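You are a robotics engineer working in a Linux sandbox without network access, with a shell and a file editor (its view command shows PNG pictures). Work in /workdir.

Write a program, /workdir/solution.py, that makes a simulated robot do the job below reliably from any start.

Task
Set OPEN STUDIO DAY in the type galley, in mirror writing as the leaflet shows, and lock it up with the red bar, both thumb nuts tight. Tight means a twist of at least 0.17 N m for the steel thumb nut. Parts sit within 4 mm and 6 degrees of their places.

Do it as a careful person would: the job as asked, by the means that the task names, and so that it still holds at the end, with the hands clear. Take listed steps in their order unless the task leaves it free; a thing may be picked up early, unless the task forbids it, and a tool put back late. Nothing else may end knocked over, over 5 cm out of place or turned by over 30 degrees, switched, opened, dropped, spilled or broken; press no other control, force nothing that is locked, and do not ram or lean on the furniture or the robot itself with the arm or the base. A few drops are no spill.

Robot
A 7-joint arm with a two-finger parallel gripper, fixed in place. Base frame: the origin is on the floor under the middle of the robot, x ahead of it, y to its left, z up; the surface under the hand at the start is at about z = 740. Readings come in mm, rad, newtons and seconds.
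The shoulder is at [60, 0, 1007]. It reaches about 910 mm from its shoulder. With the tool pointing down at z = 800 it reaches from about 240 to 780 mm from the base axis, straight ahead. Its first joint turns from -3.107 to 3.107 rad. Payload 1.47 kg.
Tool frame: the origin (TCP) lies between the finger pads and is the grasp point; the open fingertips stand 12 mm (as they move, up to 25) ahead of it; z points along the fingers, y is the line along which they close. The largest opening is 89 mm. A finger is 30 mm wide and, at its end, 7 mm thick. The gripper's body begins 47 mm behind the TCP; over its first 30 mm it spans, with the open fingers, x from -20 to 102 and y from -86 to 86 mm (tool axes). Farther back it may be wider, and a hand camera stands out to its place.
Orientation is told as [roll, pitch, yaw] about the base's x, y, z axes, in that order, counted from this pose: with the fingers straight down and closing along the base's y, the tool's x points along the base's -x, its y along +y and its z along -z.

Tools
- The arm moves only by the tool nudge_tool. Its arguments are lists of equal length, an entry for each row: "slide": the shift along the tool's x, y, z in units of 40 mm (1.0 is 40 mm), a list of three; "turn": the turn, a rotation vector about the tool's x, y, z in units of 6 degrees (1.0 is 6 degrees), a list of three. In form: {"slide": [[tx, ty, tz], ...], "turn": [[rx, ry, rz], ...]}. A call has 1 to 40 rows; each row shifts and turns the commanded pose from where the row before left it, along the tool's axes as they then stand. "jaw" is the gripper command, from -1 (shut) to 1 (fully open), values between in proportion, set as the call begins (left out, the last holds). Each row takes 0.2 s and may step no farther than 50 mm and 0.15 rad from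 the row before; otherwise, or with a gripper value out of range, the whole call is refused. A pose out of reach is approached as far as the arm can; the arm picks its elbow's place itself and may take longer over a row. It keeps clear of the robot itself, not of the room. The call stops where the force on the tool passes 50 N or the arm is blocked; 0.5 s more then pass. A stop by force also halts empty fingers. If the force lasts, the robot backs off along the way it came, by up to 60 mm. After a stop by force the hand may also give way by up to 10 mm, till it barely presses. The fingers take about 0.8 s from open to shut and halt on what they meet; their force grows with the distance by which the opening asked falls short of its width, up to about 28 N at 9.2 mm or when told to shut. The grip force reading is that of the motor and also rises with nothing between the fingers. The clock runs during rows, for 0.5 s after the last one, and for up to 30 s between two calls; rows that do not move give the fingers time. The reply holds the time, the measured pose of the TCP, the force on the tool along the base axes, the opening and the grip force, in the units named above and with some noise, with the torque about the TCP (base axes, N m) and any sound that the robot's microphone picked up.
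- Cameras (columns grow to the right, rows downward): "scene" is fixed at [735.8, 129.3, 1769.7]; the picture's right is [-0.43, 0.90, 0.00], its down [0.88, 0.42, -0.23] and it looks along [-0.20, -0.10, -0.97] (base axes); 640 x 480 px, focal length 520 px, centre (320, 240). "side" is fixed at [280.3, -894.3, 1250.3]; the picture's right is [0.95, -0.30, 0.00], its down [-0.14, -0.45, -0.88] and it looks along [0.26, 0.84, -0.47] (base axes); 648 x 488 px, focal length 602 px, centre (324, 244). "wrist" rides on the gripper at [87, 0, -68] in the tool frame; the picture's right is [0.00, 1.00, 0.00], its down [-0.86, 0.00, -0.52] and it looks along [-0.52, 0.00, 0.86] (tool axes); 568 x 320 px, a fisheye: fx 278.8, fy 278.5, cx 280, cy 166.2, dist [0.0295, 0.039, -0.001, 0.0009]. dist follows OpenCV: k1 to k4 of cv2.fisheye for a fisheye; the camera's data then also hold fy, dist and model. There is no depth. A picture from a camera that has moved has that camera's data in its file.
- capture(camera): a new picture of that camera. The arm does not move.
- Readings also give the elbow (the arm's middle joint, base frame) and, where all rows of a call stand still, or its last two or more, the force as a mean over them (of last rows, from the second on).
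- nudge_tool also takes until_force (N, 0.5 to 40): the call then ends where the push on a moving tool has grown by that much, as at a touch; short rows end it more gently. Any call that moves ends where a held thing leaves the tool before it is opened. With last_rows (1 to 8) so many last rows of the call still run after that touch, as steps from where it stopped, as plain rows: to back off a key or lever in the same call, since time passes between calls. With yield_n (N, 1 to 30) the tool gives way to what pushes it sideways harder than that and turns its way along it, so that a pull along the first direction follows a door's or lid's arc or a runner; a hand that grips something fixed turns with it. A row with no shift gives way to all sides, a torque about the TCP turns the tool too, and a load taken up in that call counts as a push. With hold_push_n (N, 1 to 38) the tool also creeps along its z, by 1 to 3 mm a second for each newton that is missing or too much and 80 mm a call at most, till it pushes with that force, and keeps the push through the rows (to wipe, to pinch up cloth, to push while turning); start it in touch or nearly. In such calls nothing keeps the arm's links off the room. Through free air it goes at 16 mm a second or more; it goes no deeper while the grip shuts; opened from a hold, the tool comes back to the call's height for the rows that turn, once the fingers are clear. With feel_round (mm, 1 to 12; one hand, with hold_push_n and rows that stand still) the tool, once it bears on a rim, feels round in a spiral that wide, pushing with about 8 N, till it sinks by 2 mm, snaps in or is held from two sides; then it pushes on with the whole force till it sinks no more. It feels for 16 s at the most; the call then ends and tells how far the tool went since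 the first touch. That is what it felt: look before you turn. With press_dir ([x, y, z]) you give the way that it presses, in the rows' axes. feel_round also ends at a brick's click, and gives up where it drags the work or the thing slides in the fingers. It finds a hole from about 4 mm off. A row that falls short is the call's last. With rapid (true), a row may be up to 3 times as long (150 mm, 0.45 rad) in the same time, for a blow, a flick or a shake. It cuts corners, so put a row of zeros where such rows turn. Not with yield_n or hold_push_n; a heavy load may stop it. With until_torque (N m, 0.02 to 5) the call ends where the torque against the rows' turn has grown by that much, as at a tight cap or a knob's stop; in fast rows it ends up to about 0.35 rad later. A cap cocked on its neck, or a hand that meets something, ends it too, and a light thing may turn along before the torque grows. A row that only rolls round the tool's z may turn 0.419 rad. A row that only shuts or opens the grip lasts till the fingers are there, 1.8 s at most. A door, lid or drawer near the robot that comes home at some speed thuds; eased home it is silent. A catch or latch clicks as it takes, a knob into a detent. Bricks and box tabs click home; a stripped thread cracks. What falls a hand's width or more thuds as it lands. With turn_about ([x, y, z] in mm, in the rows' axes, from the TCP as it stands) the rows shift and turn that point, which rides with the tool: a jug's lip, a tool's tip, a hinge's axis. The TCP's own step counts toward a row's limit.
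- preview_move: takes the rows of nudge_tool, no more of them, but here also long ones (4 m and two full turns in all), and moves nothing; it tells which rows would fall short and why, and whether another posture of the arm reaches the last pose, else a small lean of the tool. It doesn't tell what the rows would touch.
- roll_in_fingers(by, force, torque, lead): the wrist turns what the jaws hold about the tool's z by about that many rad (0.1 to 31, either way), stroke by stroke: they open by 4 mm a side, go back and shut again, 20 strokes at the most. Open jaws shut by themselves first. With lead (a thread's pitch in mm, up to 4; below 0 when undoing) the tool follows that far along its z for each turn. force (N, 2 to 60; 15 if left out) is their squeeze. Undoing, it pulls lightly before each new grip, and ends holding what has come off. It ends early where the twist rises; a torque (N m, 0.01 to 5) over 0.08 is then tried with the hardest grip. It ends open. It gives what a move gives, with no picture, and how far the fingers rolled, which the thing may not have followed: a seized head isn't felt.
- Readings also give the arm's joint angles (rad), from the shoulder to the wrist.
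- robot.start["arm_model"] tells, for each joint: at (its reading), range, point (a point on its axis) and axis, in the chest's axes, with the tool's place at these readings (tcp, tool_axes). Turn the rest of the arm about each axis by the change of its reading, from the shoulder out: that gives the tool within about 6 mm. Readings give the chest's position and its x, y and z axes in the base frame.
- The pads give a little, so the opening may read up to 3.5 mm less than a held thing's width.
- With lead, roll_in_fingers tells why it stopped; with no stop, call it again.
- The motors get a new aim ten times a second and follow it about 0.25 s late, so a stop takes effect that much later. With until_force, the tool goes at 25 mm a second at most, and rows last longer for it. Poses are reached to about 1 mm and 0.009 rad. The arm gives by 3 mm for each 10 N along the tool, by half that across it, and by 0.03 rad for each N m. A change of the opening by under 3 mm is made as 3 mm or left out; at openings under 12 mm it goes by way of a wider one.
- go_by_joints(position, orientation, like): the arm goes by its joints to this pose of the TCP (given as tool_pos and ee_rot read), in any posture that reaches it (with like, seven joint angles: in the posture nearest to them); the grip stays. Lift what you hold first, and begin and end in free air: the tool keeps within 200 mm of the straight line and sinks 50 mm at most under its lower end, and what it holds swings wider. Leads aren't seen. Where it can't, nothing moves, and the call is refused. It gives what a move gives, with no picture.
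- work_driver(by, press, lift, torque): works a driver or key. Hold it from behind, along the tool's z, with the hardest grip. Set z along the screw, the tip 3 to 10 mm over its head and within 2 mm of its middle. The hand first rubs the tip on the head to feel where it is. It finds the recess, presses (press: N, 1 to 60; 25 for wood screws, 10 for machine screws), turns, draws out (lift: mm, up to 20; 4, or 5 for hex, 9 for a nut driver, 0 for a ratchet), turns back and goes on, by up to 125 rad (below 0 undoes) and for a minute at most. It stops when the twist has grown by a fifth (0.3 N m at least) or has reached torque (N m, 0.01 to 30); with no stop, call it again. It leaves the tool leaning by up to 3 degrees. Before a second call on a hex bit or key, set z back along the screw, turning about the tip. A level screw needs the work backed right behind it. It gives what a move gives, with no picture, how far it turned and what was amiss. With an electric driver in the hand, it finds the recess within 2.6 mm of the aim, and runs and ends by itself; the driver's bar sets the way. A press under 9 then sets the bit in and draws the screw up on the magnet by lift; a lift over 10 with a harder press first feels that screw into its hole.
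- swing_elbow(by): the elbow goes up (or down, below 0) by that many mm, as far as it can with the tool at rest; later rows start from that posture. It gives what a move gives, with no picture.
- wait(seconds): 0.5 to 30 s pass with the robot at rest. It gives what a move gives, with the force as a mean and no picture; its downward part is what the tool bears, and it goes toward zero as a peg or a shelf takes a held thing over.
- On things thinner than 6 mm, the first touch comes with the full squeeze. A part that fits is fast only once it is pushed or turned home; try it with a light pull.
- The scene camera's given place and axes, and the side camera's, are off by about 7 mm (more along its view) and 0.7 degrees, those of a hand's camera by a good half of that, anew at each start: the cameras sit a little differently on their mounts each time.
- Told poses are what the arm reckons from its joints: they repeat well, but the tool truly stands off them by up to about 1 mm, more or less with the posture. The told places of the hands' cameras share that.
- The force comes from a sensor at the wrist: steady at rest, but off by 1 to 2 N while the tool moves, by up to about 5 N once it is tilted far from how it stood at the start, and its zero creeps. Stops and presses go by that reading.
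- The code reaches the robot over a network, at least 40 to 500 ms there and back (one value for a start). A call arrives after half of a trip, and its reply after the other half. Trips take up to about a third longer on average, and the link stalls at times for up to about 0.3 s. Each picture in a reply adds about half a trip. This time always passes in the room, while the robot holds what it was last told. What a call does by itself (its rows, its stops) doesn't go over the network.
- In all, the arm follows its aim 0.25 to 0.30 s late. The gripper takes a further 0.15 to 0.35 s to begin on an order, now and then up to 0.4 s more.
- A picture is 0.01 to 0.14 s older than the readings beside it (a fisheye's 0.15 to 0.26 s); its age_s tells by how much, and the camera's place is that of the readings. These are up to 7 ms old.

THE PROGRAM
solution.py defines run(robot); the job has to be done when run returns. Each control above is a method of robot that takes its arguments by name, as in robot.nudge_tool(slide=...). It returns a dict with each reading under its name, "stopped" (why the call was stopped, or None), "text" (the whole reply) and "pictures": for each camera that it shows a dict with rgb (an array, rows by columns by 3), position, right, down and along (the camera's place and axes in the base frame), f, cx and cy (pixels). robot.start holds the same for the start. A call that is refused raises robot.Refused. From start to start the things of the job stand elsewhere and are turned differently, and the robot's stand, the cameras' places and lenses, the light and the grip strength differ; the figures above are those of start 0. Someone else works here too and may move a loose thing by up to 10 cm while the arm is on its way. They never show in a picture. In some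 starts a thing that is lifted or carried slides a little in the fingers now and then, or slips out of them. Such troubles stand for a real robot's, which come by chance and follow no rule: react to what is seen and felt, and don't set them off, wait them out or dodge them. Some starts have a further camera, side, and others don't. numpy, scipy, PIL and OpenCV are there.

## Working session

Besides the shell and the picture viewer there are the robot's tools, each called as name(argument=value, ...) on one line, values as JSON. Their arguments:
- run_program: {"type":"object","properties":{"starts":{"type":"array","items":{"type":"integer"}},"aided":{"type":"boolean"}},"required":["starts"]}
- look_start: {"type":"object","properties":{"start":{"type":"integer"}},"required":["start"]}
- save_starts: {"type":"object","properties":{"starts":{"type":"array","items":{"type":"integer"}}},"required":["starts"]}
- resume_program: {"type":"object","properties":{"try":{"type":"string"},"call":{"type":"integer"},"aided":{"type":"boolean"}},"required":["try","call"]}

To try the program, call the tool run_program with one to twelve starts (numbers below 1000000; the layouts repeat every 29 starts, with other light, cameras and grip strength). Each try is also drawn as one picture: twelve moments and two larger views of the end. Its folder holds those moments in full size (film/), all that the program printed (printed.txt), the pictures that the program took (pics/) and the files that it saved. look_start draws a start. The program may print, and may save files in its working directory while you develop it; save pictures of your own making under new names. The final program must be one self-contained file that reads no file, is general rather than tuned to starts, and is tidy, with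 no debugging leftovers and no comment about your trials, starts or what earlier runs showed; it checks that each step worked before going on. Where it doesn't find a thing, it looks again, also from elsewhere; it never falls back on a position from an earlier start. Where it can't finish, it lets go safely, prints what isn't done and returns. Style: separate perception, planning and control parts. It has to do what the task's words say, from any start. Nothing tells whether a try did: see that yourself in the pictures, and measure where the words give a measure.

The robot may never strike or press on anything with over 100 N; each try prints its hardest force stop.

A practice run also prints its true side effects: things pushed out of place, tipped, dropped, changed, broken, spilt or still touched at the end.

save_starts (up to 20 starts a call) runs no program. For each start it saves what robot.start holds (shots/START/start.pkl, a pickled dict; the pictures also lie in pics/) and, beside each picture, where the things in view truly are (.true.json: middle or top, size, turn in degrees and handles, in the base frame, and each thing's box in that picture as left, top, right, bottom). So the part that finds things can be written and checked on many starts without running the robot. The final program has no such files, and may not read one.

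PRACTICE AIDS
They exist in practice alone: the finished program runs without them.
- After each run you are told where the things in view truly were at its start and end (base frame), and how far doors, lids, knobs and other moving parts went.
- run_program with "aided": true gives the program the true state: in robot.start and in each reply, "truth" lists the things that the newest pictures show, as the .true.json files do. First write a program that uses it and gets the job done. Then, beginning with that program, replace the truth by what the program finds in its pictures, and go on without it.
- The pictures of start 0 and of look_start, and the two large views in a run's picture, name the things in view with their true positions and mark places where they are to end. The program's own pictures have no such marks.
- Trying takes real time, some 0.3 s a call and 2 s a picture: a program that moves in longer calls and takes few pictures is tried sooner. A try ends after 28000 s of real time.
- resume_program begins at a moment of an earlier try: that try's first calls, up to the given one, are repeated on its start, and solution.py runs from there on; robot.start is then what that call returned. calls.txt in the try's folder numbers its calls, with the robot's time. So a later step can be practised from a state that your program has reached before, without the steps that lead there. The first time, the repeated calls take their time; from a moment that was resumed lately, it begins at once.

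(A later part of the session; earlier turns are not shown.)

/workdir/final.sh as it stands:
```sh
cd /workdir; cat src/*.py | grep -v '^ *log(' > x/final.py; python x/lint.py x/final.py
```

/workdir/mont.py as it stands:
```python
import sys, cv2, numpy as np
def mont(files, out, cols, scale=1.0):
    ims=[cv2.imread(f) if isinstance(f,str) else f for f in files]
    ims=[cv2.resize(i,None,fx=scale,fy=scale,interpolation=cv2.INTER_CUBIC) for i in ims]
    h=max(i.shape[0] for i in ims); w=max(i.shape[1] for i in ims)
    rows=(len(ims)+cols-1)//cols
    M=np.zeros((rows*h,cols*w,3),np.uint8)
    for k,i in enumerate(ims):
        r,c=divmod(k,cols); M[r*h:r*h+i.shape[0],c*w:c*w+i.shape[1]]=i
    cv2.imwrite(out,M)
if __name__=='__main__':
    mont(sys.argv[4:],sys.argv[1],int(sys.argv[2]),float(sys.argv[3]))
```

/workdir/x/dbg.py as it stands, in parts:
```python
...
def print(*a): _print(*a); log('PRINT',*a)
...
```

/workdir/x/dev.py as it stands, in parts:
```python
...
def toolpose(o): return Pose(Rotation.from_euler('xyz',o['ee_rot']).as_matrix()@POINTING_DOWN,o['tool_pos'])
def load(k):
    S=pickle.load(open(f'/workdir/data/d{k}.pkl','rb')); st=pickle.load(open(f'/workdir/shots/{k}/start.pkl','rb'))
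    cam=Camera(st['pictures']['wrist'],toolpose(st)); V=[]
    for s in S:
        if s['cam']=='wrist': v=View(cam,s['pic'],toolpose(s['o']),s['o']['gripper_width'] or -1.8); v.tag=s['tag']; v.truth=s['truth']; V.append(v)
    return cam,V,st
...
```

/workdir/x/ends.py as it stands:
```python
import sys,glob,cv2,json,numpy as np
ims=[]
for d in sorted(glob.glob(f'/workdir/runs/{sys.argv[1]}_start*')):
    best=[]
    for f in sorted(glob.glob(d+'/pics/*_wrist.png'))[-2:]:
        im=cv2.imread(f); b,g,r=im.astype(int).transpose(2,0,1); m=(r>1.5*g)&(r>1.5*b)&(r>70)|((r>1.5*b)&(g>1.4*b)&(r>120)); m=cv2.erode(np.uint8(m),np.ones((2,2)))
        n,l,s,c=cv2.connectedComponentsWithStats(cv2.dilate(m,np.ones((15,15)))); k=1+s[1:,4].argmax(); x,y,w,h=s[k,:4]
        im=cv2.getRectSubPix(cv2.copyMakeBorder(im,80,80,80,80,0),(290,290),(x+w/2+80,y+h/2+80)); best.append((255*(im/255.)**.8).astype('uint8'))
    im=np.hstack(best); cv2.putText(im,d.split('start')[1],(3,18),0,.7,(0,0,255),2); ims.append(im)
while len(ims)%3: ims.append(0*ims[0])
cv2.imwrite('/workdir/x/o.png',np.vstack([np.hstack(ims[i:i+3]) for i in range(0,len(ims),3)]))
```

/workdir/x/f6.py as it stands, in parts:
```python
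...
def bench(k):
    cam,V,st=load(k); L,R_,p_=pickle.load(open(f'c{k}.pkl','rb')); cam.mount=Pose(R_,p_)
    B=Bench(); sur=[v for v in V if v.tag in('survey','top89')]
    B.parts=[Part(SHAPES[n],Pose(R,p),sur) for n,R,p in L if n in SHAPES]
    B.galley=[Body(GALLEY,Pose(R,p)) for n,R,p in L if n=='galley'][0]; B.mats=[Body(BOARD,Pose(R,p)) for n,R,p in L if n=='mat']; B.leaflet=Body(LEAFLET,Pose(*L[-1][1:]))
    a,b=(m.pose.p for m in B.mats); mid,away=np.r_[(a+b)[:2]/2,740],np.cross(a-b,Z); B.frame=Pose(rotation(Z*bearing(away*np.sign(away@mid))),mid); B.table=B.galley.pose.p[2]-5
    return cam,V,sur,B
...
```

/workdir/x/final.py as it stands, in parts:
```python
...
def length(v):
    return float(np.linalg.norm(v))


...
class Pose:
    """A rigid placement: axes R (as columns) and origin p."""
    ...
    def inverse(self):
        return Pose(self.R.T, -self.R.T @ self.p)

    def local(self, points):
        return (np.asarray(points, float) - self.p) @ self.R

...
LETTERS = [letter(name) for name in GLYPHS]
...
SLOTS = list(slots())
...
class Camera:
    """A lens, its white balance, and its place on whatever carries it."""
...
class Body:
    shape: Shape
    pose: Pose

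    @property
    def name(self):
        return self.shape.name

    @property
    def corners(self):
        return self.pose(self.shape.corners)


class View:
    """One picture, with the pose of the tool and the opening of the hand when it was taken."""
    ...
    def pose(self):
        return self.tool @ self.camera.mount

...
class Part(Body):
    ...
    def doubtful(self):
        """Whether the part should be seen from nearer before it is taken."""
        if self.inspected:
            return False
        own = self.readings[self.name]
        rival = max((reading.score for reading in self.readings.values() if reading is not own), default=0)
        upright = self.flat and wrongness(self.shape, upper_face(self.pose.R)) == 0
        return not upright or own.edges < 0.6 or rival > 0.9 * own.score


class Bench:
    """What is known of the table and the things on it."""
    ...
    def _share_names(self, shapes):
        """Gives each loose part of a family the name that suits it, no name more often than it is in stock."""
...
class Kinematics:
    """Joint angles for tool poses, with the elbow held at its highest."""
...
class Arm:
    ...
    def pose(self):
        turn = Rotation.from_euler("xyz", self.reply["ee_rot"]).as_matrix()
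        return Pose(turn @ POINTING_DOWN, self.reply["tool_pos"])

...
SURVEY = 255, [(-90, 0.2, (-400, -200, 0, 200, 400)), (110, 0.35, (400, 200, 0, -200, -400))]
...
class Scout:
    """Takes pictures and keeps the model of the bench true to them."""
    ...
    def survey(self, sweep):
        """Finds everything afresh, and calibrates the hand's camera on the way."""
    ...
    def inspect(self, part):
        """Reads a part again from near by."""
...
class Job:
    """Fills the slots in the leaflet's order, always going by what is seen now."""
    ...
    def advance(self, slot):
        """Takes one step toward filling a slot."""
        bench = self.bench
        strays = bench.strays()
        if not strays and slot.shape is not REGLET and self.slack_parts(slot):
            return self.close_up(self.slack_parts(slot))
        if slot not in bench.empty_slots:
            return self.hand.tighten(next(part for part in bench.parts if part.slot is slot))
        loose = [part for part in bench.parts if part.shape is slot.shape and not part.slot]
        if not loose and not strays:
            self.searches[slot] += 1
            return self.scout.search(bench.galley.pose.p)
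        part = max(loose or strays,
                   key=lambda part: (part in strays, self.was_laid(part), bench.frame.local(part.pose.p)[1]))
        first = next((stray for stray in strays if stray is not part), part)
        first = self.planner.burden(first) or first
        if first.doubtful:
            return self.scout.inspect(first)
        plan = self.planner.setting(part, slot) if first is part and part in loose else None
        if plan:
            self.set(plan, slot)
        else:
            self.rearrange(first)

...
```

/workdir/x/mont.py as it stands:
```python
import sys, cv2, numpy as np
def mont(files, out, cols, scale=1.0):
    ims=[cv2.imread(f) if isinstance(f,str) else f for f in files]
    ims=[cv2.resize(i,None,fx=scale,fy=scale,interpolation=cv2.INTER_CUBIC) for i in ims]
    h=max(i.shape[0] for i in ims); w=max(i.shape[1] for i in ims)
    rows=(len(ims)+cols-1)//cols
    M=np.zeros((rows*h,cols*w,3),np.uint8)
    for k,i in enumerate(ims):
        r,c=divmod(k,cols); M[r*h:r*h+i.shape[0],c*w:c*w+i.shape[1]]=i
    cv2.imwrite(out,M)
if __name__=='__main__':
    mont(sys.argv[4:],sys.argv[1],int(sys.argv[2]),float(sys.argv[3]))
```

View /workdir/x/o.png

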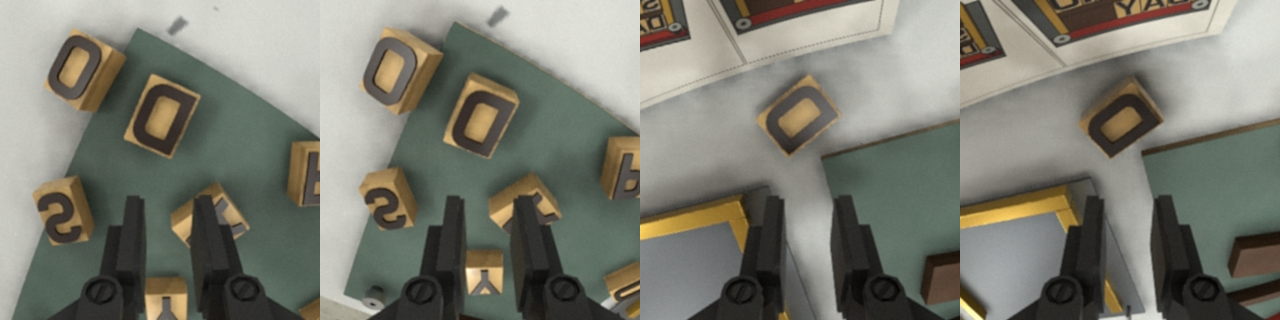

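```bash
cd /workdir && cat > x/c31.py <<'E'
exec(open('/workdir/x/dev.py').read())
import json,types,copy
D='/workdir/runs/044_start342/pics/'
def pic(f):
    p=json.load(open(f)); p['rgb']=cv2.imread(f[:-4]+'png')[:,:,::-1].copy(); return p
st=pickle.load(open('/workdir/shots/23/start.pkl','rb'))
F=sorted(glob.glob(D+'*wrist.json')); first=pic(F[0])
ref=Camera(st['pictures']['wrist'],toolpose(st)).mount
tool=lambda w:Pose(np.array([w['right'],w['down'],w['along']]).T,w['position'])@ref.inverse()
start=dict(st,pictures=dict(wrist=first,scene=pic(D+'000_scene.json')))
B=Bench(); S=Scout(types.SimpleNamespace(start=start),types.SimpleNamespace(pose=tool(first),kinematics=Kinematics(st)),B)
q=F[1:]
def look():
    f=q.pop(0); w=pic(f); return View(S.camera,w,tool(w),88.7 if f==F[1] else 20.0)
S.look=look; S.fly=lambda *a:None; S._go_high=lambda *a:None
S.survey(SURVEY); print('left',q[0])
def show():
    for p in B.parts:
        if p.shape in LETTERS and p.name in 'ODU':
            print(' ',p.name,p.pose.p.round(),'flat',p.flat,'doubt',p.doubtful,'e%.2f'%p.readings[p.name].edges,[(n,round(r.score)) for n,r in sorted(p.readings.items(),key=lambda t:-t[1].score)[:4]],'O',round(p.readings['O'].score))
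    print(B.missing,flush=True)
show(); print([(p.name,p.pose.p.round()) for p in B.parts if p.shape in LETTERS and p.doubtful])
for k in range(3):
    part=max([p for p in B.parts if p.name=='O'],key=lambda p:B.frame.local(p.pose.p)[1]); print('next',part.pose.p,part.doubtful)
    if not part.doubtful: break
    S.inspect(part); show()
E
time timeout 200 python x/c31.py
```

```text
left /workdir/runs/044_start342/pics/034_wrist.json
  O [694. 399. 751.] flat False doubt True e0.56 [('E', 1538), ('P', 1445), ('T', 1418), ('U', 1363)] O 1262
  U [608. 124. 760.] flat True doubt False e0.72 [('U', 2245), ('D', 1753), ('O', 1607), ('P', 1546)] O 1607
  O [ 692. -308.  760.] flat True doubt False e0.72 [('O', 2376), ('D', 1888), ('U', 1550), ('E', 1404)] O 2376
  D [692. 345. 760.] flat True doubt False e0.78 [('D', 2317), ('U', 1933), ('O', 1925), ('S', 1425)] O 1925
  D [ 748. -182.  751.] flat True doubt False e0.69 [('D', 1935), ('U', 1688), ('O', 1344), ('S', 1112)] O 1344
Counter()
[('O', array([694., 399., 751.])), ('E', array([410., 176., 758.])), ('I', array([ 731., -390.,  757.]))]
next [694.33 399.24 750.77] True
  U [608. 124. 760.] flat True doubt False e0.72 [('U', 2245), ('D', 1753), ('O', 1607), ('P', 1546)] O 1607
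  O [ 692. -308.  760.] flat True doubt False e0.72 [('O', 2376), ('D', 1888), ('U', 1550), ('E', 1404)] O 2376
  D [692. 345. 760.] flat True doubt False e0.78 [('D', 2317), ('U', 1933), ('O', 1925), ('S', 1425)] O 1925
  D [ 748. -182.  751.] flat True doubt False e0.69 [('D', 1935), ('U', 1688), ('O', 1344), ('S', 1112)] O 1344
  O [694. 400. 757.] flat False doubt False e0.54 [('O', 1845), ('D', 1557), ('U', 1317), ('E', 1041)] O 1845
Counter()
next [694.32 399.61 756.96] False
real	1m1.116s
user	1m18.043s
sys	0m0.287s
```

```bash
cd /workdir && python - <<'E'
p='src/36_bench.py'; s=open(p).read()
old="""        return not upright or own.edges < 0.6 or rival > 0.9 * own.score
"""
new=old+'''
    @property
    def misnamed(self):
        """Whether another name suits the part better, a sign that the one which bears that name was misread."""
        return any(reading.score > self.readings[self.name].score for reading in self.readings.values())
'''
assert old in s; s=s.replace(old,new); open(p,'w').write(s)
p='src/56_job.py'; s=open(p).read()
old="""        if first.doubtful:
            return self.scout.inspect(first)
"""
new="""        rivals = [other for other in bench.parts if first.misnamed and not other.slot and other.name in first.readings]
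        for suspect in [first, *rivals]:
            if suspect.doubtful:
                return self.scout.inspect(suspect)
"""
assert old in s; s=s.replace(old,new); open(p,'w').write(s)
s=open('x/c31.py').read(); s=s[:s.index("show(); print([")]+'''
bad=min(B.parts,key=lambda p:length(p.pose.p-[694,400,755])); bad.readings['O'].score=0; bad.readings['D'].score=1700
B._share_names(LETTERS); show()
J=Job.__new__(Job); J.bench,J.scout,J.planner,J.laid=B,S,S.planner,None
real=S.inspect; seen=[]
def inspect(p):
    print('inspect',p.name,p.pose.p.round())
    if p is bad: real(p)
    else: p.inspected=True
S.inspect=inspect
J.set=lambda plan,slot:seen.append(('set',plan.part.name,plan.part.pose.p.round()))
J.rearrange=lambda p:seen.append(('rearrange',p.name,p.pose.p.round()))
for k in range(9):
    J.advance(SLOTS[0])
    if seen: break
print(seen); show()
'''
open('x/c32.py','w').write(s)
E
timeout 150 python x/c32.py; bash final.sh; cp x/final.py x/final_v6.py; diff x/final_v5.py x/final_v6.py
```

```text
left /workdir/runs/044_start342/pics/034_wrist.json
  D [694. 397. 751.] flat True doubt True e0.62 [('D', 1700), ('E', 1538), ('P', 1445), ('T', 1418)] O 0
  U [608. 124. 760.] flat True doubt False e0.72 [('U', 2245), ('D', 1753), ('O', 1607), ('P', 1546)] O 1607
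  O [ 692. -308.  760.] flat True doubt False e0.72 [('O', 2376), ('D', 1888), ('U', 1550), ('E', 1404)] O 2376
  O [692. 345. 762.] flat False doubt True e0.64 [('D', 2317), ('U', 1933), ('O', 1925), ('S', 1425)] O 1925
  D [ 748. -182.  751.] flat True doubt False e0.69 [('D', 1935), ('U', 1688), ('O', 1344), ('S', 1112)] O 1344
Counter()
inspect O [692. 345. 762.]
inspect D [694. 397. 751.]
[('rearrange', 'O', array([694., 400., 757.]))]
  U [608. 124. 760.] flat True doubt False e0.72 [('U', 2245), ('D', 1753), ('O', 1607), ('P', 1546)] O 1607
  O [ 692. -308.  760.] flat True doubt False e0.72 [('O', 2376), ('D', 1888), ('U', 1550), ('E', 1404)] O 2376
  D [692. 345. 760.] flat True doubt False e0.78 [('D', 2317), ('U', 1933), ('O', 1925), ('S', 1425)] O 1925
  D [ 748. -182.  751.] flat True doubt False e0.69 [('D', 1935), ('U', 1688), ('O', 1344), ('S', 1112)] O 1344
  O [694. 400. 757.] flat False doubt False e0.54 [('O', 1842), ('D', 1557), ('U', 1307), ('E', 958)] O 1842
Counter()
unused local edges spacing
write-only attributes set()
2730 lines; over 120: 0 over 130: 0
1029a1030,1034
>     @property
>     def misnamed(self):
>         """Whether another name suits the part better, a sign that the one which bears that name was misread."""
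>         return any(reading.score > self.readings[self.name].score for reading in self.readings.values())
> 
2649,2650c2654,2657
<         if first.doubtful:
<             return self.scout.inspect(first)
---
>         rivals = [other for other in bench.parts if first.misnamed and not other.slot and other.name in first.readings]
>         for suspect in [first, *rivals]:
>             if suspect.doubtful:
>                 return self.scout.inspect(suspect)
```

```bash
cd /workdir && cp x/final_v6.py solution.py && python -c "import ast;ast.parse(open('solution.py').read())"; grep -c "log(" solution.py
```

```text
4
```

run_program(starts=[371,400,413,350,351,353,357,359,360,362], aided=false)

```text
start 371: the program ran to its end; ended at 1491 s after 661 calls; force stops 0; side effects: none; picture: runs/045_start371/film.png
truly, at the start (base frame, mm): type galley middle [615.0, -40.0, 753.0], turned -90.0 degrees; wood letter o sort middle [696.0, 401.0, 756.0], turned -93.0 degrees; wood letter p sort middle [711.0, 237.0, 761.0], turned 120.0 degrees; wood letter e sort middle [412.0, 176.0, 757.0], turned -129.0 degrees; wood letter n sort middle [542.0, 166.0, 761.0], turned -130.0 degrees; narrow spacing quad middle [456.0, -97.0, 748.0], turned 73.0 degrees; wood reglet middle [465.0, 215.0, 757.0], turned -90.0 degrees; wood letter s sort middle [607.0, 374.0, 761.0], turned -49.0 degrees; wood letter t sort middle [691.0, 140.0, 761.0], turned 32.0 degrees; wood letter u sort middle [610.0, 125.0, 761.0], turned -118.0 degrees; wood letter d sort middle [694.0, 346.0, 761.0], turned -86.0 degrees; wood letter i sort middle [733.0, -390.0, 757.0], turned -130.0 degrees; wood letter o sort middle [694.0, -308.0, 761.0], turned -71.0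 degrees; wood reglet middle [530.0, -289.0, 757.0], turned -90.0 degrees; wood letter d sort middle [749.0, -182.0, 752.0], turned -156.0 degrees; wood letter a sort middle [647.0, 284.0, 761.0], turned 67.0 degrees
truly, at the end (base frame, mm): type galley middle [615.0, -40.0, 753.0], turned -90.0 degrees; wood letter o sort middle [677.0, -104.0, 758.0], turned 90.0 degrees; wood letter p sort middle [677.0, -75.0, 758.0], turned -90.0 degrees; wood letter e sort middle [677.0, -49.0, 758.0], turned -90.0 degrees; wood letter n sort middle [677.0, -21.0, 758.0], turned -90.0 degrees; narrow spacing quad middle [677.0, 18.0, 754.0], turned 90.0 degrees; wood reglet middle [651.0, -41.0, 754.0], turned -90.0 degrees; wood letter s sort middle [625.0, -106.0, 758.0], turned -90.0 degrees; wood letter t sort middle [625.0, -79.0, 758.0], turned -90.0 degrees; wood letter u sort middle [625.0, -52.0, 758.0], turned -90.0 degrees; wood letter d sort middle [625.0, -23.0, 758.0], turned -90.0 degrees; wood letter i sort middle [625.0, -1.0, 758.0], turned -90.0 degrees; wood letter o sort middle [625.0, 23.0, 758.0], turned -90.0 degrees; wood reglet middle [598.0, -40.0, 754.0], turned -90.0 degrees; wood letter d sort middle [572.0, -105.0, 758.0], turned -90.0 degrees; wood letter a sort middle [572.0, -73.0, 758.0], turned -90.0 degrees
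The forme is set and locked up.

start 400: the program ran to its end; ended at 1692 s after 695 calls; force stops 0; side effects: none; picture: runs/045_start400/film.png
truly, at the start (base frame, mm): type galley middle [615.0, -40.0, 753.0], turned -90.0 degrees; wood letter o sort middle [696.0, 401.0, 756.0], turned -93.0 degrees; wood letter p sort middle [711.0, 237.0, 761.0], turned 120.0 degrees; wood letter e sort middle [412.0, 176.0, 757.0], turned -129.0 degrees; wood letter n sort middle [542.0, 166.0, 761.0], turned -130.0 degrees; narrow spacing quad middle [456.0, -97.0, 748.0], turned 73.0 degrees; wood reglet middle [465.0, 215.0, 757.0], turned -90.0 degrees; wood letter s sort middle [607.0, 374.0, 761.0], turned -49.0 degrees; wood letter t sort middle [691.0, 140.0, 761.0], turned 32.0 degrees; wood letter u sort middle [610.0, 125.0, 761.0], turned -118.0 degrees; wood letter d sort middle [694.0, 346.0, 761.0], turned -86.0 degrees; wood letter i sort middle [733.0, -390.0, 757.0], turned -130.0 degrees; wood letter o sort middle [694.0, -308.0, 761.0], turned -71.0 degrees; wood reglet middle [530.0, -289.0, 757.0], turned -90.0 degrees; wood letter d sort middle [749.0, -182.0, 752.0], turned -156.0 degrees; wood letter a sort middle [647.0, 284.0, 761.0], turned 67.0 degrees
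truly, at the end (base frame, mm): type galley middle [615.0, -40.0, 753.0], turned -90.0 degrees; wood letter o sort middle [677.0, -104.0, 758.0], turned 90.0 degrees; wood letter p sort middle [677.0, -74.0, 758.0], turned -90.0 degrees; wood letter e sort middle [677.0, -49.0, 758.0], turned -90.0 degrees; wood letter n sort middle [677.0, -20.0, 758.0], turned -90.0 degrees; narrow spacing quad middle [677.0, 18.0, 754.0], turned 90.0 degrees; wood reglet middle [651.0, -40.0, 754.0], turned -90.0 degrees; wood letter s sort middle [625.0, -106.0, 758.0], turned -90.0 degrees; wood letter t sort middle [625.0, -79.0, 758.0], turned -90.0 degrees; wood letter u sort middle [625.0, -52.0, 758.0], turned -90.0 degrees; wood letter d sort middle [624.0, -22.0, 758.0], turned -90.0 degrees; wood letter i sort middle [624.0, 0.0, 758.0], turned -90.0 degrees; wood letter o sort middle [624.0, 23.0, 758.0], turned -90.0 degrees; wood reglet middle [598.0, -39.0, 754.0], turned -90.0 degrees; wood letter d sort middle [572.0, -105.0, 758.0], turned -90.0 degrees; wood letter a sort middle [572.0, -73.0, 758.0], turned -90.0 degrees
The forme is set and locked up.

start 413: the program ran to its end; ended at 1474 s after 670 calls; force stops 0; side effects: none; picture: runs/045_start413/film.png
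truly, at the start (base frame, mm): type galley middle [651.0, -62.0, 753.0], turned 176.0 degrees; wood letter o sort middle [718.0, 217.0, 761.0], turned 6.0 degrees; wood letter p sort middle [419.0, 362.0, 759.0], turned 60.0 degrees; wood letter e sort middle [667.0, 383.0, 761.0], turned 96.0 degrees; wood letter n sort middle [529.0, 156.0, 761.0], turned -106.0 degrees; narrow spacing quad middle [618.0, -232.0, 757.0], turned -87.0 degrees; wood reglet middle [468.0, 158.0, 757.0], turned -80.0 degrees; wood letter s sort middle [555.0, 284.0, 761.0], turned 76.0 degrees; wood letter t sort middle [674.0, 155.0, 761.0], turned 141.0 degrees; wood letter u sort middle [597.0, 164.0, 761.0], turned 94.0 degrees; wood letter d sort middle [481.0, 271.0, 761.0], turned 105.0 degrees; wood letter i sort middle [725.0, -419.0, 761.0], turned 19.0 degrees; wood letter o sort middle [733.0, -221.0, 761.0], turned -25.0 degrees; wood reglet middle [517.0, -269.0, 757.0], turned 90.0 degrees; wood letter d sort middle [694.0, -293.0, 761.0], turned -87.0 degrees; wood letter a sort middle [618.0, 278.0, 761.0], turned -94.0 degrees
truly, at the end (base frame, mm): type galley middle [651.0, -62.0, 753.0], turned 176.0 degrees; wood letter o sort middle [582.0, -120.0, 758.0], turned -4.0 degrees; wood letter p sort middle [612.0, -122.0, 758.0], turned 176.0 degrees; wood letter e sort middle [637.0, -124.0, 758.0], turned 176.0 degrees; wood letter n sort middle [666.0, -126.0, 758.0], turned 176.0 degrees; narrow spacing quad middle [703.0, -129.0, 754.0], turned -4.0 degrees; wood reglet middle [649.0, -98.0, 754.0], turned 176.0 degrees; wood letter s sort middle [584.0, -68.0, 758.0], turned 176.0 degrees; wood letter t sort middle [611.0, -69.0, 758.0], turned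 176.0 degrees; wood letter u sort middle [638.0, -71.0, 758.0], turned 176.0 degrees; wood letter d sort middle [667.0, -73.0, 758.0], turned 176.0 degrees; wood letter i sort middle [689.0, -75.0, 758.0], turned -4.0 degrees; wood letter o sort middle [712.0, -77.0, 758.0], turned 176.0 degrees; wood reglet middle [653.0, -46.0, 754.0], turned 176.0 degrees; wood letter d sort middle [589.0, -15.0, 758.0], turned 176.0 degrees; wood letter a sort middle [620.0, -17.0, 758.0], turned 176.0 degrees
Setback: the U is not where it was.
The forme is set and locked up.

start 350: the program ran to its end; ended at 1570 s after 690 calls; force stops 0; side effects: none; picture: runs/045_start350/film.png
truly, at the start (base frame, mm): type galley middle [488.0, 209.0, 753.0], turned 46.0 degrees; wood letter o sort middle [371.0, 372.0, 761.0], turned 87.0 degrees; wood letter p sort middle [148.0, 417.0, 761.0], turned -101.0 degrees; wood letter e sort middle [462.0, 450.0, 761.0], turned 22.0 degrees; wood letter n sort middle [302.0, 394.0, 761.0], turned 121.0 degrees; narrow spacing quad middle [672.0, 132.0, 757.0], turned -42.0 degrees; wood reglet middle [252.0, 301.0, 757.0], turned -72.0 degrees; wood letter s sort middle [240.0, 506.0, 761.0], turned 45.0 degrees; wood letter t sort middle [404.0, 584.0, 757.0], turned -167.0 degrees; wood letter u sort middle [407.0, 474.0, 761.0], turned -29.0 degrees; wood letter d sort middle [333.0, 548.0, 761.0], turned 68.0 degrees; wood letter i sort middle [869.0, 178.0, 752.0], turned -104.0 degrees; wood letter o sort middle [695.0, 207.0, 761.0], turned -39.0 degrees; wood reglet middle [675.0, 11.0, 757.0], turned -42.0 degrees; wood letter d sort middle [745.0, 168.0, 761.0], turned 48.0 degrees; wood letter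 a sort middle [303.0, 617.0, 761.0], turned -101.0 degrees
truly, at the end (base frame, mm): type galley middle [487.0, 209.0, 753.0], turned 46.0 degrees; wood letter o sort middle [486.0, 298.0, 758.0], turned 46.0 degrees; wood letter p sort middle [466.0, 277.0, 758.0], turned 46.0 degrees; wood letter e sort middle [448.0, 258.0, 758.0], turned 46.0 degrees; wood letter n sort middle [428.0, 238.0, 758.0], turned 46.0 degrees; narrow spacing quad middle [402.0, 211.0, 754.0], turned 46.0 degrees; wood reglet middle [460.0, 233.0, 754.0], turned -134.0 degrees; wood letter s sort middle [525.0, 263.0, 758.0], turned 46.0 degrees; wood letter t sort middle [507.0, 243.0, 758.0], turned 46.0 degrees; wood letter u sort middle [488.0, 224.0, 758.0], turned 46.0 degrees; wood letter d sort middle [467.0, 203.0, 758.0], turned 46.0 degrees; wood letter i sort middle [452.0, 187.0, 758.0], turned -134.0 degrees; wood letter o sort middle [436.0, 170.0, 758.0], turned 46.0 degrees; wood reglet middle [499.0, 197.0, 754.0], turned 46.0 degrees; wood letter d sort middle [563.0, 225.0, 758.0], turned 46.0 degrees; wood letter a sort middle [541.0, 202.0, 758.0], turned 46.0 degrees
Setback: the I is not where it was.
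Setback: the nut slipped out.
The forme is set and locked up.

start 351: the program ran to its end; ended at 1313 s after 637 calls; force stops 0; side effects: none; picture: runs/045_start351/film.png
truly, at the start (base frame, mm): type galley middle [519.0, -102.0, 753.0], turned -6.0 degrees; wood letter o sort middle [663.0, 49.0, 759.0], turned 34.0 degrees; wood letter p sort middle [667.0, 189.0, 761.0], turned -93.0 degrees; wood letter e sort middle [597.0, 88.0, 761.0], turned -57.0 degrees; wood letter n sort middle [515.0, 106.0, 761.0], turned -35.0 degrees; narrow spacing quad middle [568.0, -278.0, 757.0], turned -86.0 degrees; wood reglet middle [381.0, 144.0, 757.0], turned 68.0 degrees; wood letter s sort middle [568.0, 296.0, 761.0], turned -95.0 degrees; wood letter t sort middle [681.0, 117.0, 761.0], turned 14.0 degrees; wood letter u sort middle [512.0, 343.0, 759.0], turned -28.0 degrees; wood letter d sort middle [644.0, 296.0, 761.0], turned -86.0 degrees; wood letter i sort middle [736.0, -412.0, 752.0], turned -86.0 degrees; wood letter o sort middle [701.0, -266.0, 756.0], turned 5.0 degrees; wood reglet middle [495.0, -331.0, 757.0], turned -89.0 degrees; wood letter d sort middle [739.0, -353.0, 752.0], turned 114.0 degrees; wood letter a sort middle [568.0, 228.0, 761.0], turned -94.0 degrees
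truly, at the end (base frame, mm): type galley middle [518.0, -101.0, 753.0], turned -7.0 degrees; wood letter o sort middle [589.0, -47.0, 758.0], turned -7.0 degrees; wood letter p sort middle [560.0, -43.0, 758.0], turned -7.0 degrees; wood letter e sort middle [534.0, -41.0, 758.0], turned -7.0 degrees; wood letter n sort middle [506.0, -37.0, 758.0], turned -7.0 degrees; narrow spacing quad middle [468.0, -33.0, 754.0], turned -7.0 degrees; wood reglet middle [522.0, -66.0, 754.0], turned -7.0 degrees; wood letter s sort middle [585.0, -100.0, 758.0], turned 173.0 degrees; wood letter t sort middle [558.0, -96.0, 758.0], turned -7.0 degrees; wood letter u sort middle [531.0, -93.0, 758.0], turned -7.0 degrees; wood letter d sort middle [502.0, -90.0, 758.0], turned -7.0 degrees; wood letter i sort middle [480.0, -87.0, 758.0], turned 173.0 degrees; wood letter o sort middle [457.0, -84.0, 758.0], turned 173.0 degrees; wood reglet middle [516.0, -118.0, 754.0], turned -7.0 degrees; wood letter d sort middle [578.0, -152.0, 758.0], turned -7.0 degrees; wood letter a sort middle [546.0, -148.0, 758.0], turned -7.0 degrees
The forme is set and locked up.

start 353: the program ran to its end; ended at 1519 s after 730 calls; force stops 0; side effects: none; picture: runs/045_start353/film.png
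truly, at the start (base frame, mm): type galley middle [566.0, 65.0, 753.0], turned 92.0 degrees; wood letter o sort middle [586.0, 248.0, 761.0], turned -4.0 degrees; wood letter p sort middle [745.0, 379.0, 761.0], turned -95.0 degrees; wood letter e sort middle [598.0, 302.0, 761.0], turned -93.0 degrees; wood letter n sort middle [743.0, 223.0, 761.0], turned 33.0 degrees; narrow spacing quad middle [676.0, -89.0, 757.0], turned 179.0 degrees; wood reglet middle [514.0, 326.0, 757.0], turned -93.0 degrees; wood letter s sort middle [676.0, 469.0, 761.0], turned 15.0 degrees; wood letter t sort middle [679.0, 255.0, 761.0], turned 100.0 degrees; wood letter u sort middle [666.0, 315.0, 761.0], turned -95.0 degrees; wood letter d sort middle [778.0, 470.0, 761.0], turned 44.0 degrees; wood letter i sort middle [826.0, -282.0, 752.0], turned 136.0 degrees; wood letter o sort middle [769.0, -115.0, 761.0], turned -130.0 degrees; wood reglet middle [593.0, -184.0, 757.0], turned -90.0 degrees; wood letter d sort middle [742.0, -191.0, 761.0], turned -87.0 degrees; wood letter a sort middle [598.0, 406.0, 761.0], turned 173.0 degrees
truly, at the end (base frame, mm): type galley middle [564.0, 66.0, 753.0], turned 92.0 degrees; wood letter o sort middle [500.0, 128.0, 758.0], turned -88.0 degrees; wood letter p sort middle [501.0, 98.0, 758.0], turned 92.0 degrees; wood letter e sort middle [501.0, 73.0, 758.0], turned 92.0 degrees; wood letter n sort middle [502.0, 44.0, 758.0], turned -88.0 degrees; narrow spacing quad middle [503.0, 6.0, 754.0], turned -88.0 degrees; wood reglet middle [528.0, 64.0, 754.0], turned -88.0 degrees; wood letter s sort middle [553.0, 131.0, 758.0], turned 92.0 degrees; wood letter t sort middle [553.0, 104.0, 758.0], turned 92.0 degrees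; wood letter u sort middle [554.0, 77.0, 758.0], turned 92.0 degrees; wood letter d sort middle [555.0, 48.0, 758.0], turned 92.0 degrees; wood letter i sort middle [556.0, 26.0, 758.0], turned 92.0 degrees; wood letter o sort middle [556.0, 3.0, 758.0], turned -88.0 degrees; wood reglet middle [581.0, 66.0, 754.0], turned -88.0 degrees; wood letter d sort middle [606.0, 132.0, 758.0], turned 91.0 degrees; wood letter a sort middle [607.0, 100.0, 758.0], turned 91.0 degrees
Setback: the P slipped out.
Setback: the O slipped out.
Setback: the nut slipped out.
The forme is set and locked up.

start 357: the program ran to its end; ended at 1431 s after 658 calls; force stops 0; side effects: none; picture: runs/045_start357/film.png
truly, at the start (base frame, mm): type galley middle [398.0, 409.0, 753.0], turned -138.0 degrees; wood letter o sort middle [243.0, 559.0, 761.0], turned -157.0 degrees; wood letter p sort middle [87.0, 510.0, 761.0], turned -90.0 degrees; wood letter e sort middle [196.0, 598.0, 761.0], turned 140.0 degrees; wood letter n sort middle [212.0, 484.0, 761.0], turned -44.0 degrees; narrow spacing quad middle [503.0, 315.0, 757.0], turned 59.0 degrees; wood reglet middle [175.0, 400.0, 757.0], turned 144.0 degrees; wood letter s sort middle [86.0, 625.0, 761.0], turned -130.0 degrees; wood letter t sort middle [322.0, 572.0, 761.0], turned -167.0 degrees; wood letter u sort middle [1.0, 515.0, 758.0], turned -3.0 degrees; wood letter d sort middle [139.0, 718.0, 761.0], turned 130.0 degrees; wood letter i sort middle [734.0, 226.0, 761.0], turned -49.0 degrees; wood letter o sort middle [612.0, 376.0, 757.0], turned -108.0 degrees; wood reglet middle [509.0, 192.0, 757.0], turned -45.0 degrees; wood letter d sort middle [641.0, 278.0, 761.0],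 turned -17.0 degrees; wood letter a sort middle [170.0, 634.0, 761.0], turned -49.0 degrees
truly, at the end (base frame, mm): type galley middle [397.0, 408.0, 753.0], turned -137.0 degrees; wood letter o sort middle [392.0, 319.0, 758.0], turned -137.0 degrees; wood letter p sort middle [414.0, 339.0, 758.0], turned -137.0 degrees; wood letter e sort middle [433.0, 356.0, 758.0], turned -137.0 degrees; wood letter n sort middle [454.0, 376.0, 758.0], turned -137.0 degrees; narrow spacing quad middle [482.0, 401.0, 754.0], turned 43.0 degrees; wood reglet middle [422.0, 382.0, 754.0], turned 43.0 degrees; wood letter s sort middle [355.0, 356.0, 758.0], turned -137.0 degrees; wood letter t sort middle [375.0, 374.0, 758.0], turned -137.0 degrees; wood letter u sort middle [395.0, 393.0, 758.0], turned -137.0 degrees; wood letter d sort middle [417.0, 413.0, 758.0], turned -137.0 degrees; wood letter i sort middle [433.0, 428.0, 758.0], turned -137.0 degrees; wood letter o sort middle [450.0, 443.0, 758.0], turned -137.0 degrees; wood reglet middle [386.0, 421.0, 754.0], turned 43.0 degrees; wood letter d sort middle [320.0, 396.0, 758.0], turned -137.0 degrees; wood letter a sort middle [344.0, 418.0, 758.0], turned -137.0 degrees
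Setback: the nut has tipped in the fingers.
The forme is set and locked up.

start 359: the program ran to its end; ended at 3224 s after 1299 calls; force stops 0; side effects: lock bar on the floor; picture: runs/045_start359/film.png
truly, at the start (base frame, mm): type galley middle [568.0, -62.0, 753.0], turned -176.0 degrees; wood letter o sort middle [695.0, 115.0, 761.0], turned 78.0 degrees; wood letter p sort middle [514.0, 284.0, 761.0], turned -138.0 degrees; wood letter e sort middle [755.0, 147.0, 761.0], turned -173.0 degrees; wood letter n sort middle [583.0, 119.0, 761.0], turned 10.0 degrees; narrow spacing quad middle [673.0, -205.0, 757.0], turned -6.0 degrees; wood reglet middle [492.0, 165.0, 757.0], turned -79.0 degrees; wood letter s sort middle [637.0, 347.0, 761.0], turned -6.0 degrees; wood letter t sort middle [644.0, 167.0, 761.0], turned -174.0 degrees; wood letter u sort middle [570.0, 396.0, 757.0], turned 87.0 degrees; wood letter d sort middle [692.0, 363.0, 761.0], turned 126.0 degrees; wood letter i sort middle [764.0, -412.0, 761.0], turned 157.0 degrees; wood letter o sort middle [727.0, -217.0, 761.0], turned 4.0 degrees; wood reglet middle [589.0, -266.0, 757.0], turned 97.0 degrees; wood letter d sort middle [833.0, -304.0, 752.0], turned 60.0 degrees; wood letter a sort middle [668.0, 278.0, 761.0], turned -94.0 degrees
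truly, at the end (base frame, mm): type galley middle [568.0, -62.0, 753.0], turned -176.0 degrees; wood letter o sort middle [508.0, -129.0, 758.0], turned 4.0 degrees; wood letter p sort middle [537.0, -127.0, 758.0], turned -176.0 degrees; wood letter e sort middle [563.0, -125.0, 758.0], turned -176.0 degrees; wood letter n sort middle [591.0, -123.0, 758.0], turned 4.0 degrees; narrow spacing quad middle [629.0, -121.0, 754.0], turned 4.0 degrees; wood reglet middle [571.0, -98.0, 754.0], turned -176.0 degrees; wood letter s sort middle [503.0, -76.0, 758.0], turned 4.0 degrees; wood letter t sort middle [529.0, -75.0, 758.0], turned -176.0 degrees; wood letter u sort middle [557.0, -73.0, 758.0], turned -176.0 degrees; wood letter d sort middle [586.0, -71.0, 758.0], turned -176.0 degrees; wood letter i sort middle [608.0, -70.0, 758.0], turned 4.0 degrees; wood letter o sort middle [631.0, -68.0, 758.0], turned 4.0 degrees; wood reglet middle [568.0, -46.0, 754.0], turned -176.0 degrees; wood letter d sort middle [500.0, -24.0, 758.0], turned -176.0 degrees; wood letter a sort middle [532.0, -22.0, 758.0], turned -176.0 degrees
Setback: the red bar slipped out.
Not done: the red bar of line 6 is not set; the nut of line 7 is not set; the nut of line 7 is not set.

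start 360: the program ran to its end; ended at 1330 s after 613 calls; force stops 0; side effects: none; picture: runs/045_start360/film.png
truly, at the start (base frame, mm): type galley middle [552.0, -43.0, 753.0], turned -91.0 degrees; wood letter o sort middle [688.0, 147.0, 761.0], turned -3.0 degrees; wood letter p sort middle [592.0, 363.0, 761.0], turned 18.0 degrees; wood letter e sort middle [496.0, 178.0, 761.0], turned -85.0 degrees; wood letter n sort middle [373.0, 161.0, 758.0], turned 55.0 degrees; narrow spacing quad middle [568.0, -232.0, 757.0], turned -87.0 degrees; wood reglet middle [423.0, 215.0, 757.0], turned -88.0 degrees; wood letter s sort middle [372.0, 330.0, 759.0], turned 128.0 degrees; wood letter t sort middle [633.0, 115.0, 761.0], turned 128.0 degrees; wood letter u sort middle [659.0, 206.0, 761.0], turned -43.0 degrees; wood letter d sort middle [681.0, 352.0, 761.0], turned 175.0 degrees; wood letter i sort middle [672.0, -370.0, 761.0], turned -17.0 degrees; wood letter o sort middle [644.0, -225.0, 761.0], turned -93.0 degrees; wood reglet middle [495.0, -285.0, 757.0], turned -90.0 degrees; wood letter d sort middle [657.0, -298.0, 761.0], turned -167.0 degrees; wood letter a sort middle [611.0, 283.0, 761.0], turned -157.0 degrees
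truly, at the end (base frame, mm): type galley middle [553.0, -43.0, 753.0], turned -91.0 degrees; wood letter o sort middle [614.0, -108.0, 758.0], turned -91.0 degrees; wood letter p sort middle [614.0, -78.0, 758.0], turned -91.0 degrees; wood letter e sort middle [615.0, -53.0, 758.0], turned -91.0 degrees; wood letter n sort middle [615.0, -24.0, 758.0], turned -91.0 degrees; narrow spacing quad middle [616.0, 14.0, 754.0], turned -91.0 degrees; wood reglet middle [589.0, -43.0, 754.0], turned -91.0 degrees; wood letter s sort middle [561.0, -109.0, 758.0], turned 89.0 degrees; wood letter t sort middle [562.0, -83.0, 758.0], turned -91.0 degrees; wood letter u sort middle [562.0, -55.0, 758.0], turned -91.0 degrees; wood letter d sort middle [562.0, -26.0, 758.0], turned -91.0 degrees; wood letter i sort middle [563.0, -4.0, 758.0], turned -91.0 degrees; wood letter o sort middle [563.0, 19.0, 758.0], turned -91.0 degrees; wood reglet middle [536.0, -44.0, 754.0], turned -91.0 degrees; wood letter d sort middle [509.0, -108.0, 758.0], turned -91.0 degrees; wood letter a sort middle [509.0, -76.0, 758.0], turned -91.0 degrees
The forme is set and locked up.

start 362: the program ran to its end; ended at 1417 s after 586 calls; force stops 0; side effects: none; picture: runs/045_start362/film.png
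truly, at the start (base frame, mm): type galley middle [515.0, -40.0, 753.0], turned -90.0 degrees; wood letter o sort middle [338.0, 93.0, 758.0], turned -116.0 degrees; wood letter p sort middle [500.0, 285.0, 761.0], turned 39.0 degrees; wood letter e sort middle [613.0, 230.0, 761.0], turned 87.0 degrees; wood letter n sort middle [539.0, 191.0, 761.0], turned 121.0 degrees; narrow spacing quad middle [502.0, -210.0, 757.0], turned 26.0 degrees; wood reglet middle [365.0, 215.0, 757.0], turned -90.0 degrees; wood letter s sort middle [334.0, 339.0, 761.0], turned -99.0 degrees; wood letter t sort middle [632.0, 114.0, 761.0], turned 156.0 degrees; wood letter u sort middle [548.0, 127.0, 761.0], turned -19.0 degrees; wood letter d sort middle [569.0, 320.0, 761.0], turned 80.0 degrees; wood letter i sort middle [631.0, -360.0, 761.0], turned -87.0 degrees; wood letter o sort middle [626.0, -199.0, 761.0], turned 29.0 degrees; wood reglet middle [445.0, -285.0, 757.0], turned -90.0 degrees; wood letter d sort middle [652.0, -305.0, 756.0], turned -178.0 degrees; wood letter a sort middle [474.0, 360.0, 761.0], turned 123.0 degrees
truly, at the end (base frame, mm): type galley middle [515.0, -40.0, 753.0], turned -90.0 degrees; wood letter o sort middle [577.0, -104.0, 758.0], turned -90.0 degrees; wood letter p sort middle [577.0, -75.0, 758.0], turned -90.0 degrees; wood letter e sort middle [577.0, -49.0, 758.0], turned -90.0 degrees; wood letter n sort middle [577.0, -21.0, 758.0], turned 90.0 degrees; narrow spacing quad middle [577.0, 17.0, 754.0], turned 90.0 degrees; wood reglet middle [551.0, -40.0, 754.0], turned -90.0 degrees; wood letter s sort middle [524.0, -106.0, 758.0], turned 90.0 degrees; wood letter t sort middle [524.0, -79.0, 758.0], turned -90.0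 degrees; wood letter u sort middle [524.0, -52.0, 758.0], turned -90.0 degrees; wood letter d sort middle [524.0, -23.0, 758.0], turned -90.0 degrees; wood letter i sort middle [524.0, -1.0, 758.0], turned -90.0 degrees; wood letter o sort middle [524.0, 22.0, 758.0], turned 90.0 degrees; wood reglet middle [498.0, -41.0, 754.0], turned -90.0 degrees; wood letter d sort middle [472.0, -105.0, 758.0], turned -90.0 degrees; wood letter a sort middle [472.0, -73.0, 758.0], turned -90.0 degrees
Setback: the reglet is not where it was.
The forme is set and locked up.
```

```bash
cd /workdir && cmp solution.py x/final_v6.py && grep -n "log(" solution.py; grep -n "open(\|pickle\|truth" solution.py; python x/ends.py 045 && python - <<'E'
import cv2
im=cv2.imread('x/o.png'); cv2.imwrite('x/o.png',cv2.resize(im,None,fx=0.85,fy=0.85,interpolation=cv2.INTER_AREA))
E
```

```text
511:    logs = np.log(colour + 6)
759:    brightness = np.log(np.percentile([view.colour @ LUMA for view in views], 80, 0).astype(np.float32) + 10)
842:    logs = blur(np.log(colour + 25), sigma)
997:        grey, shown = np.log(sample(view.colour, view.project(strip)) @ LUMA + 10).mean(0), view.shows(strip).all(0)
```

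View /workdir/x/o.png

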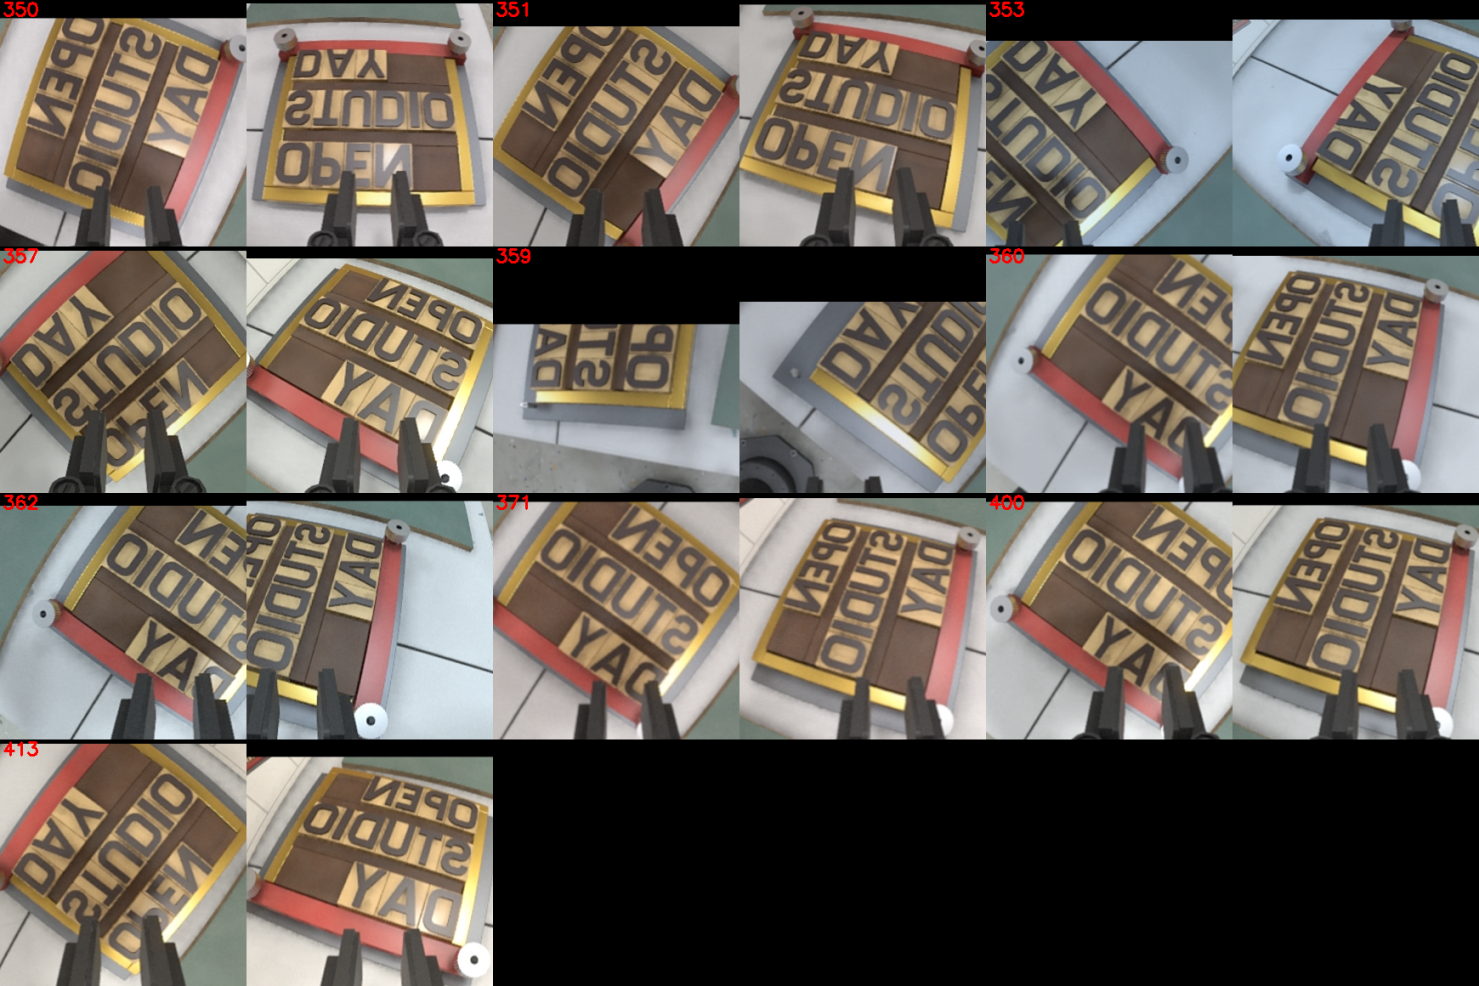

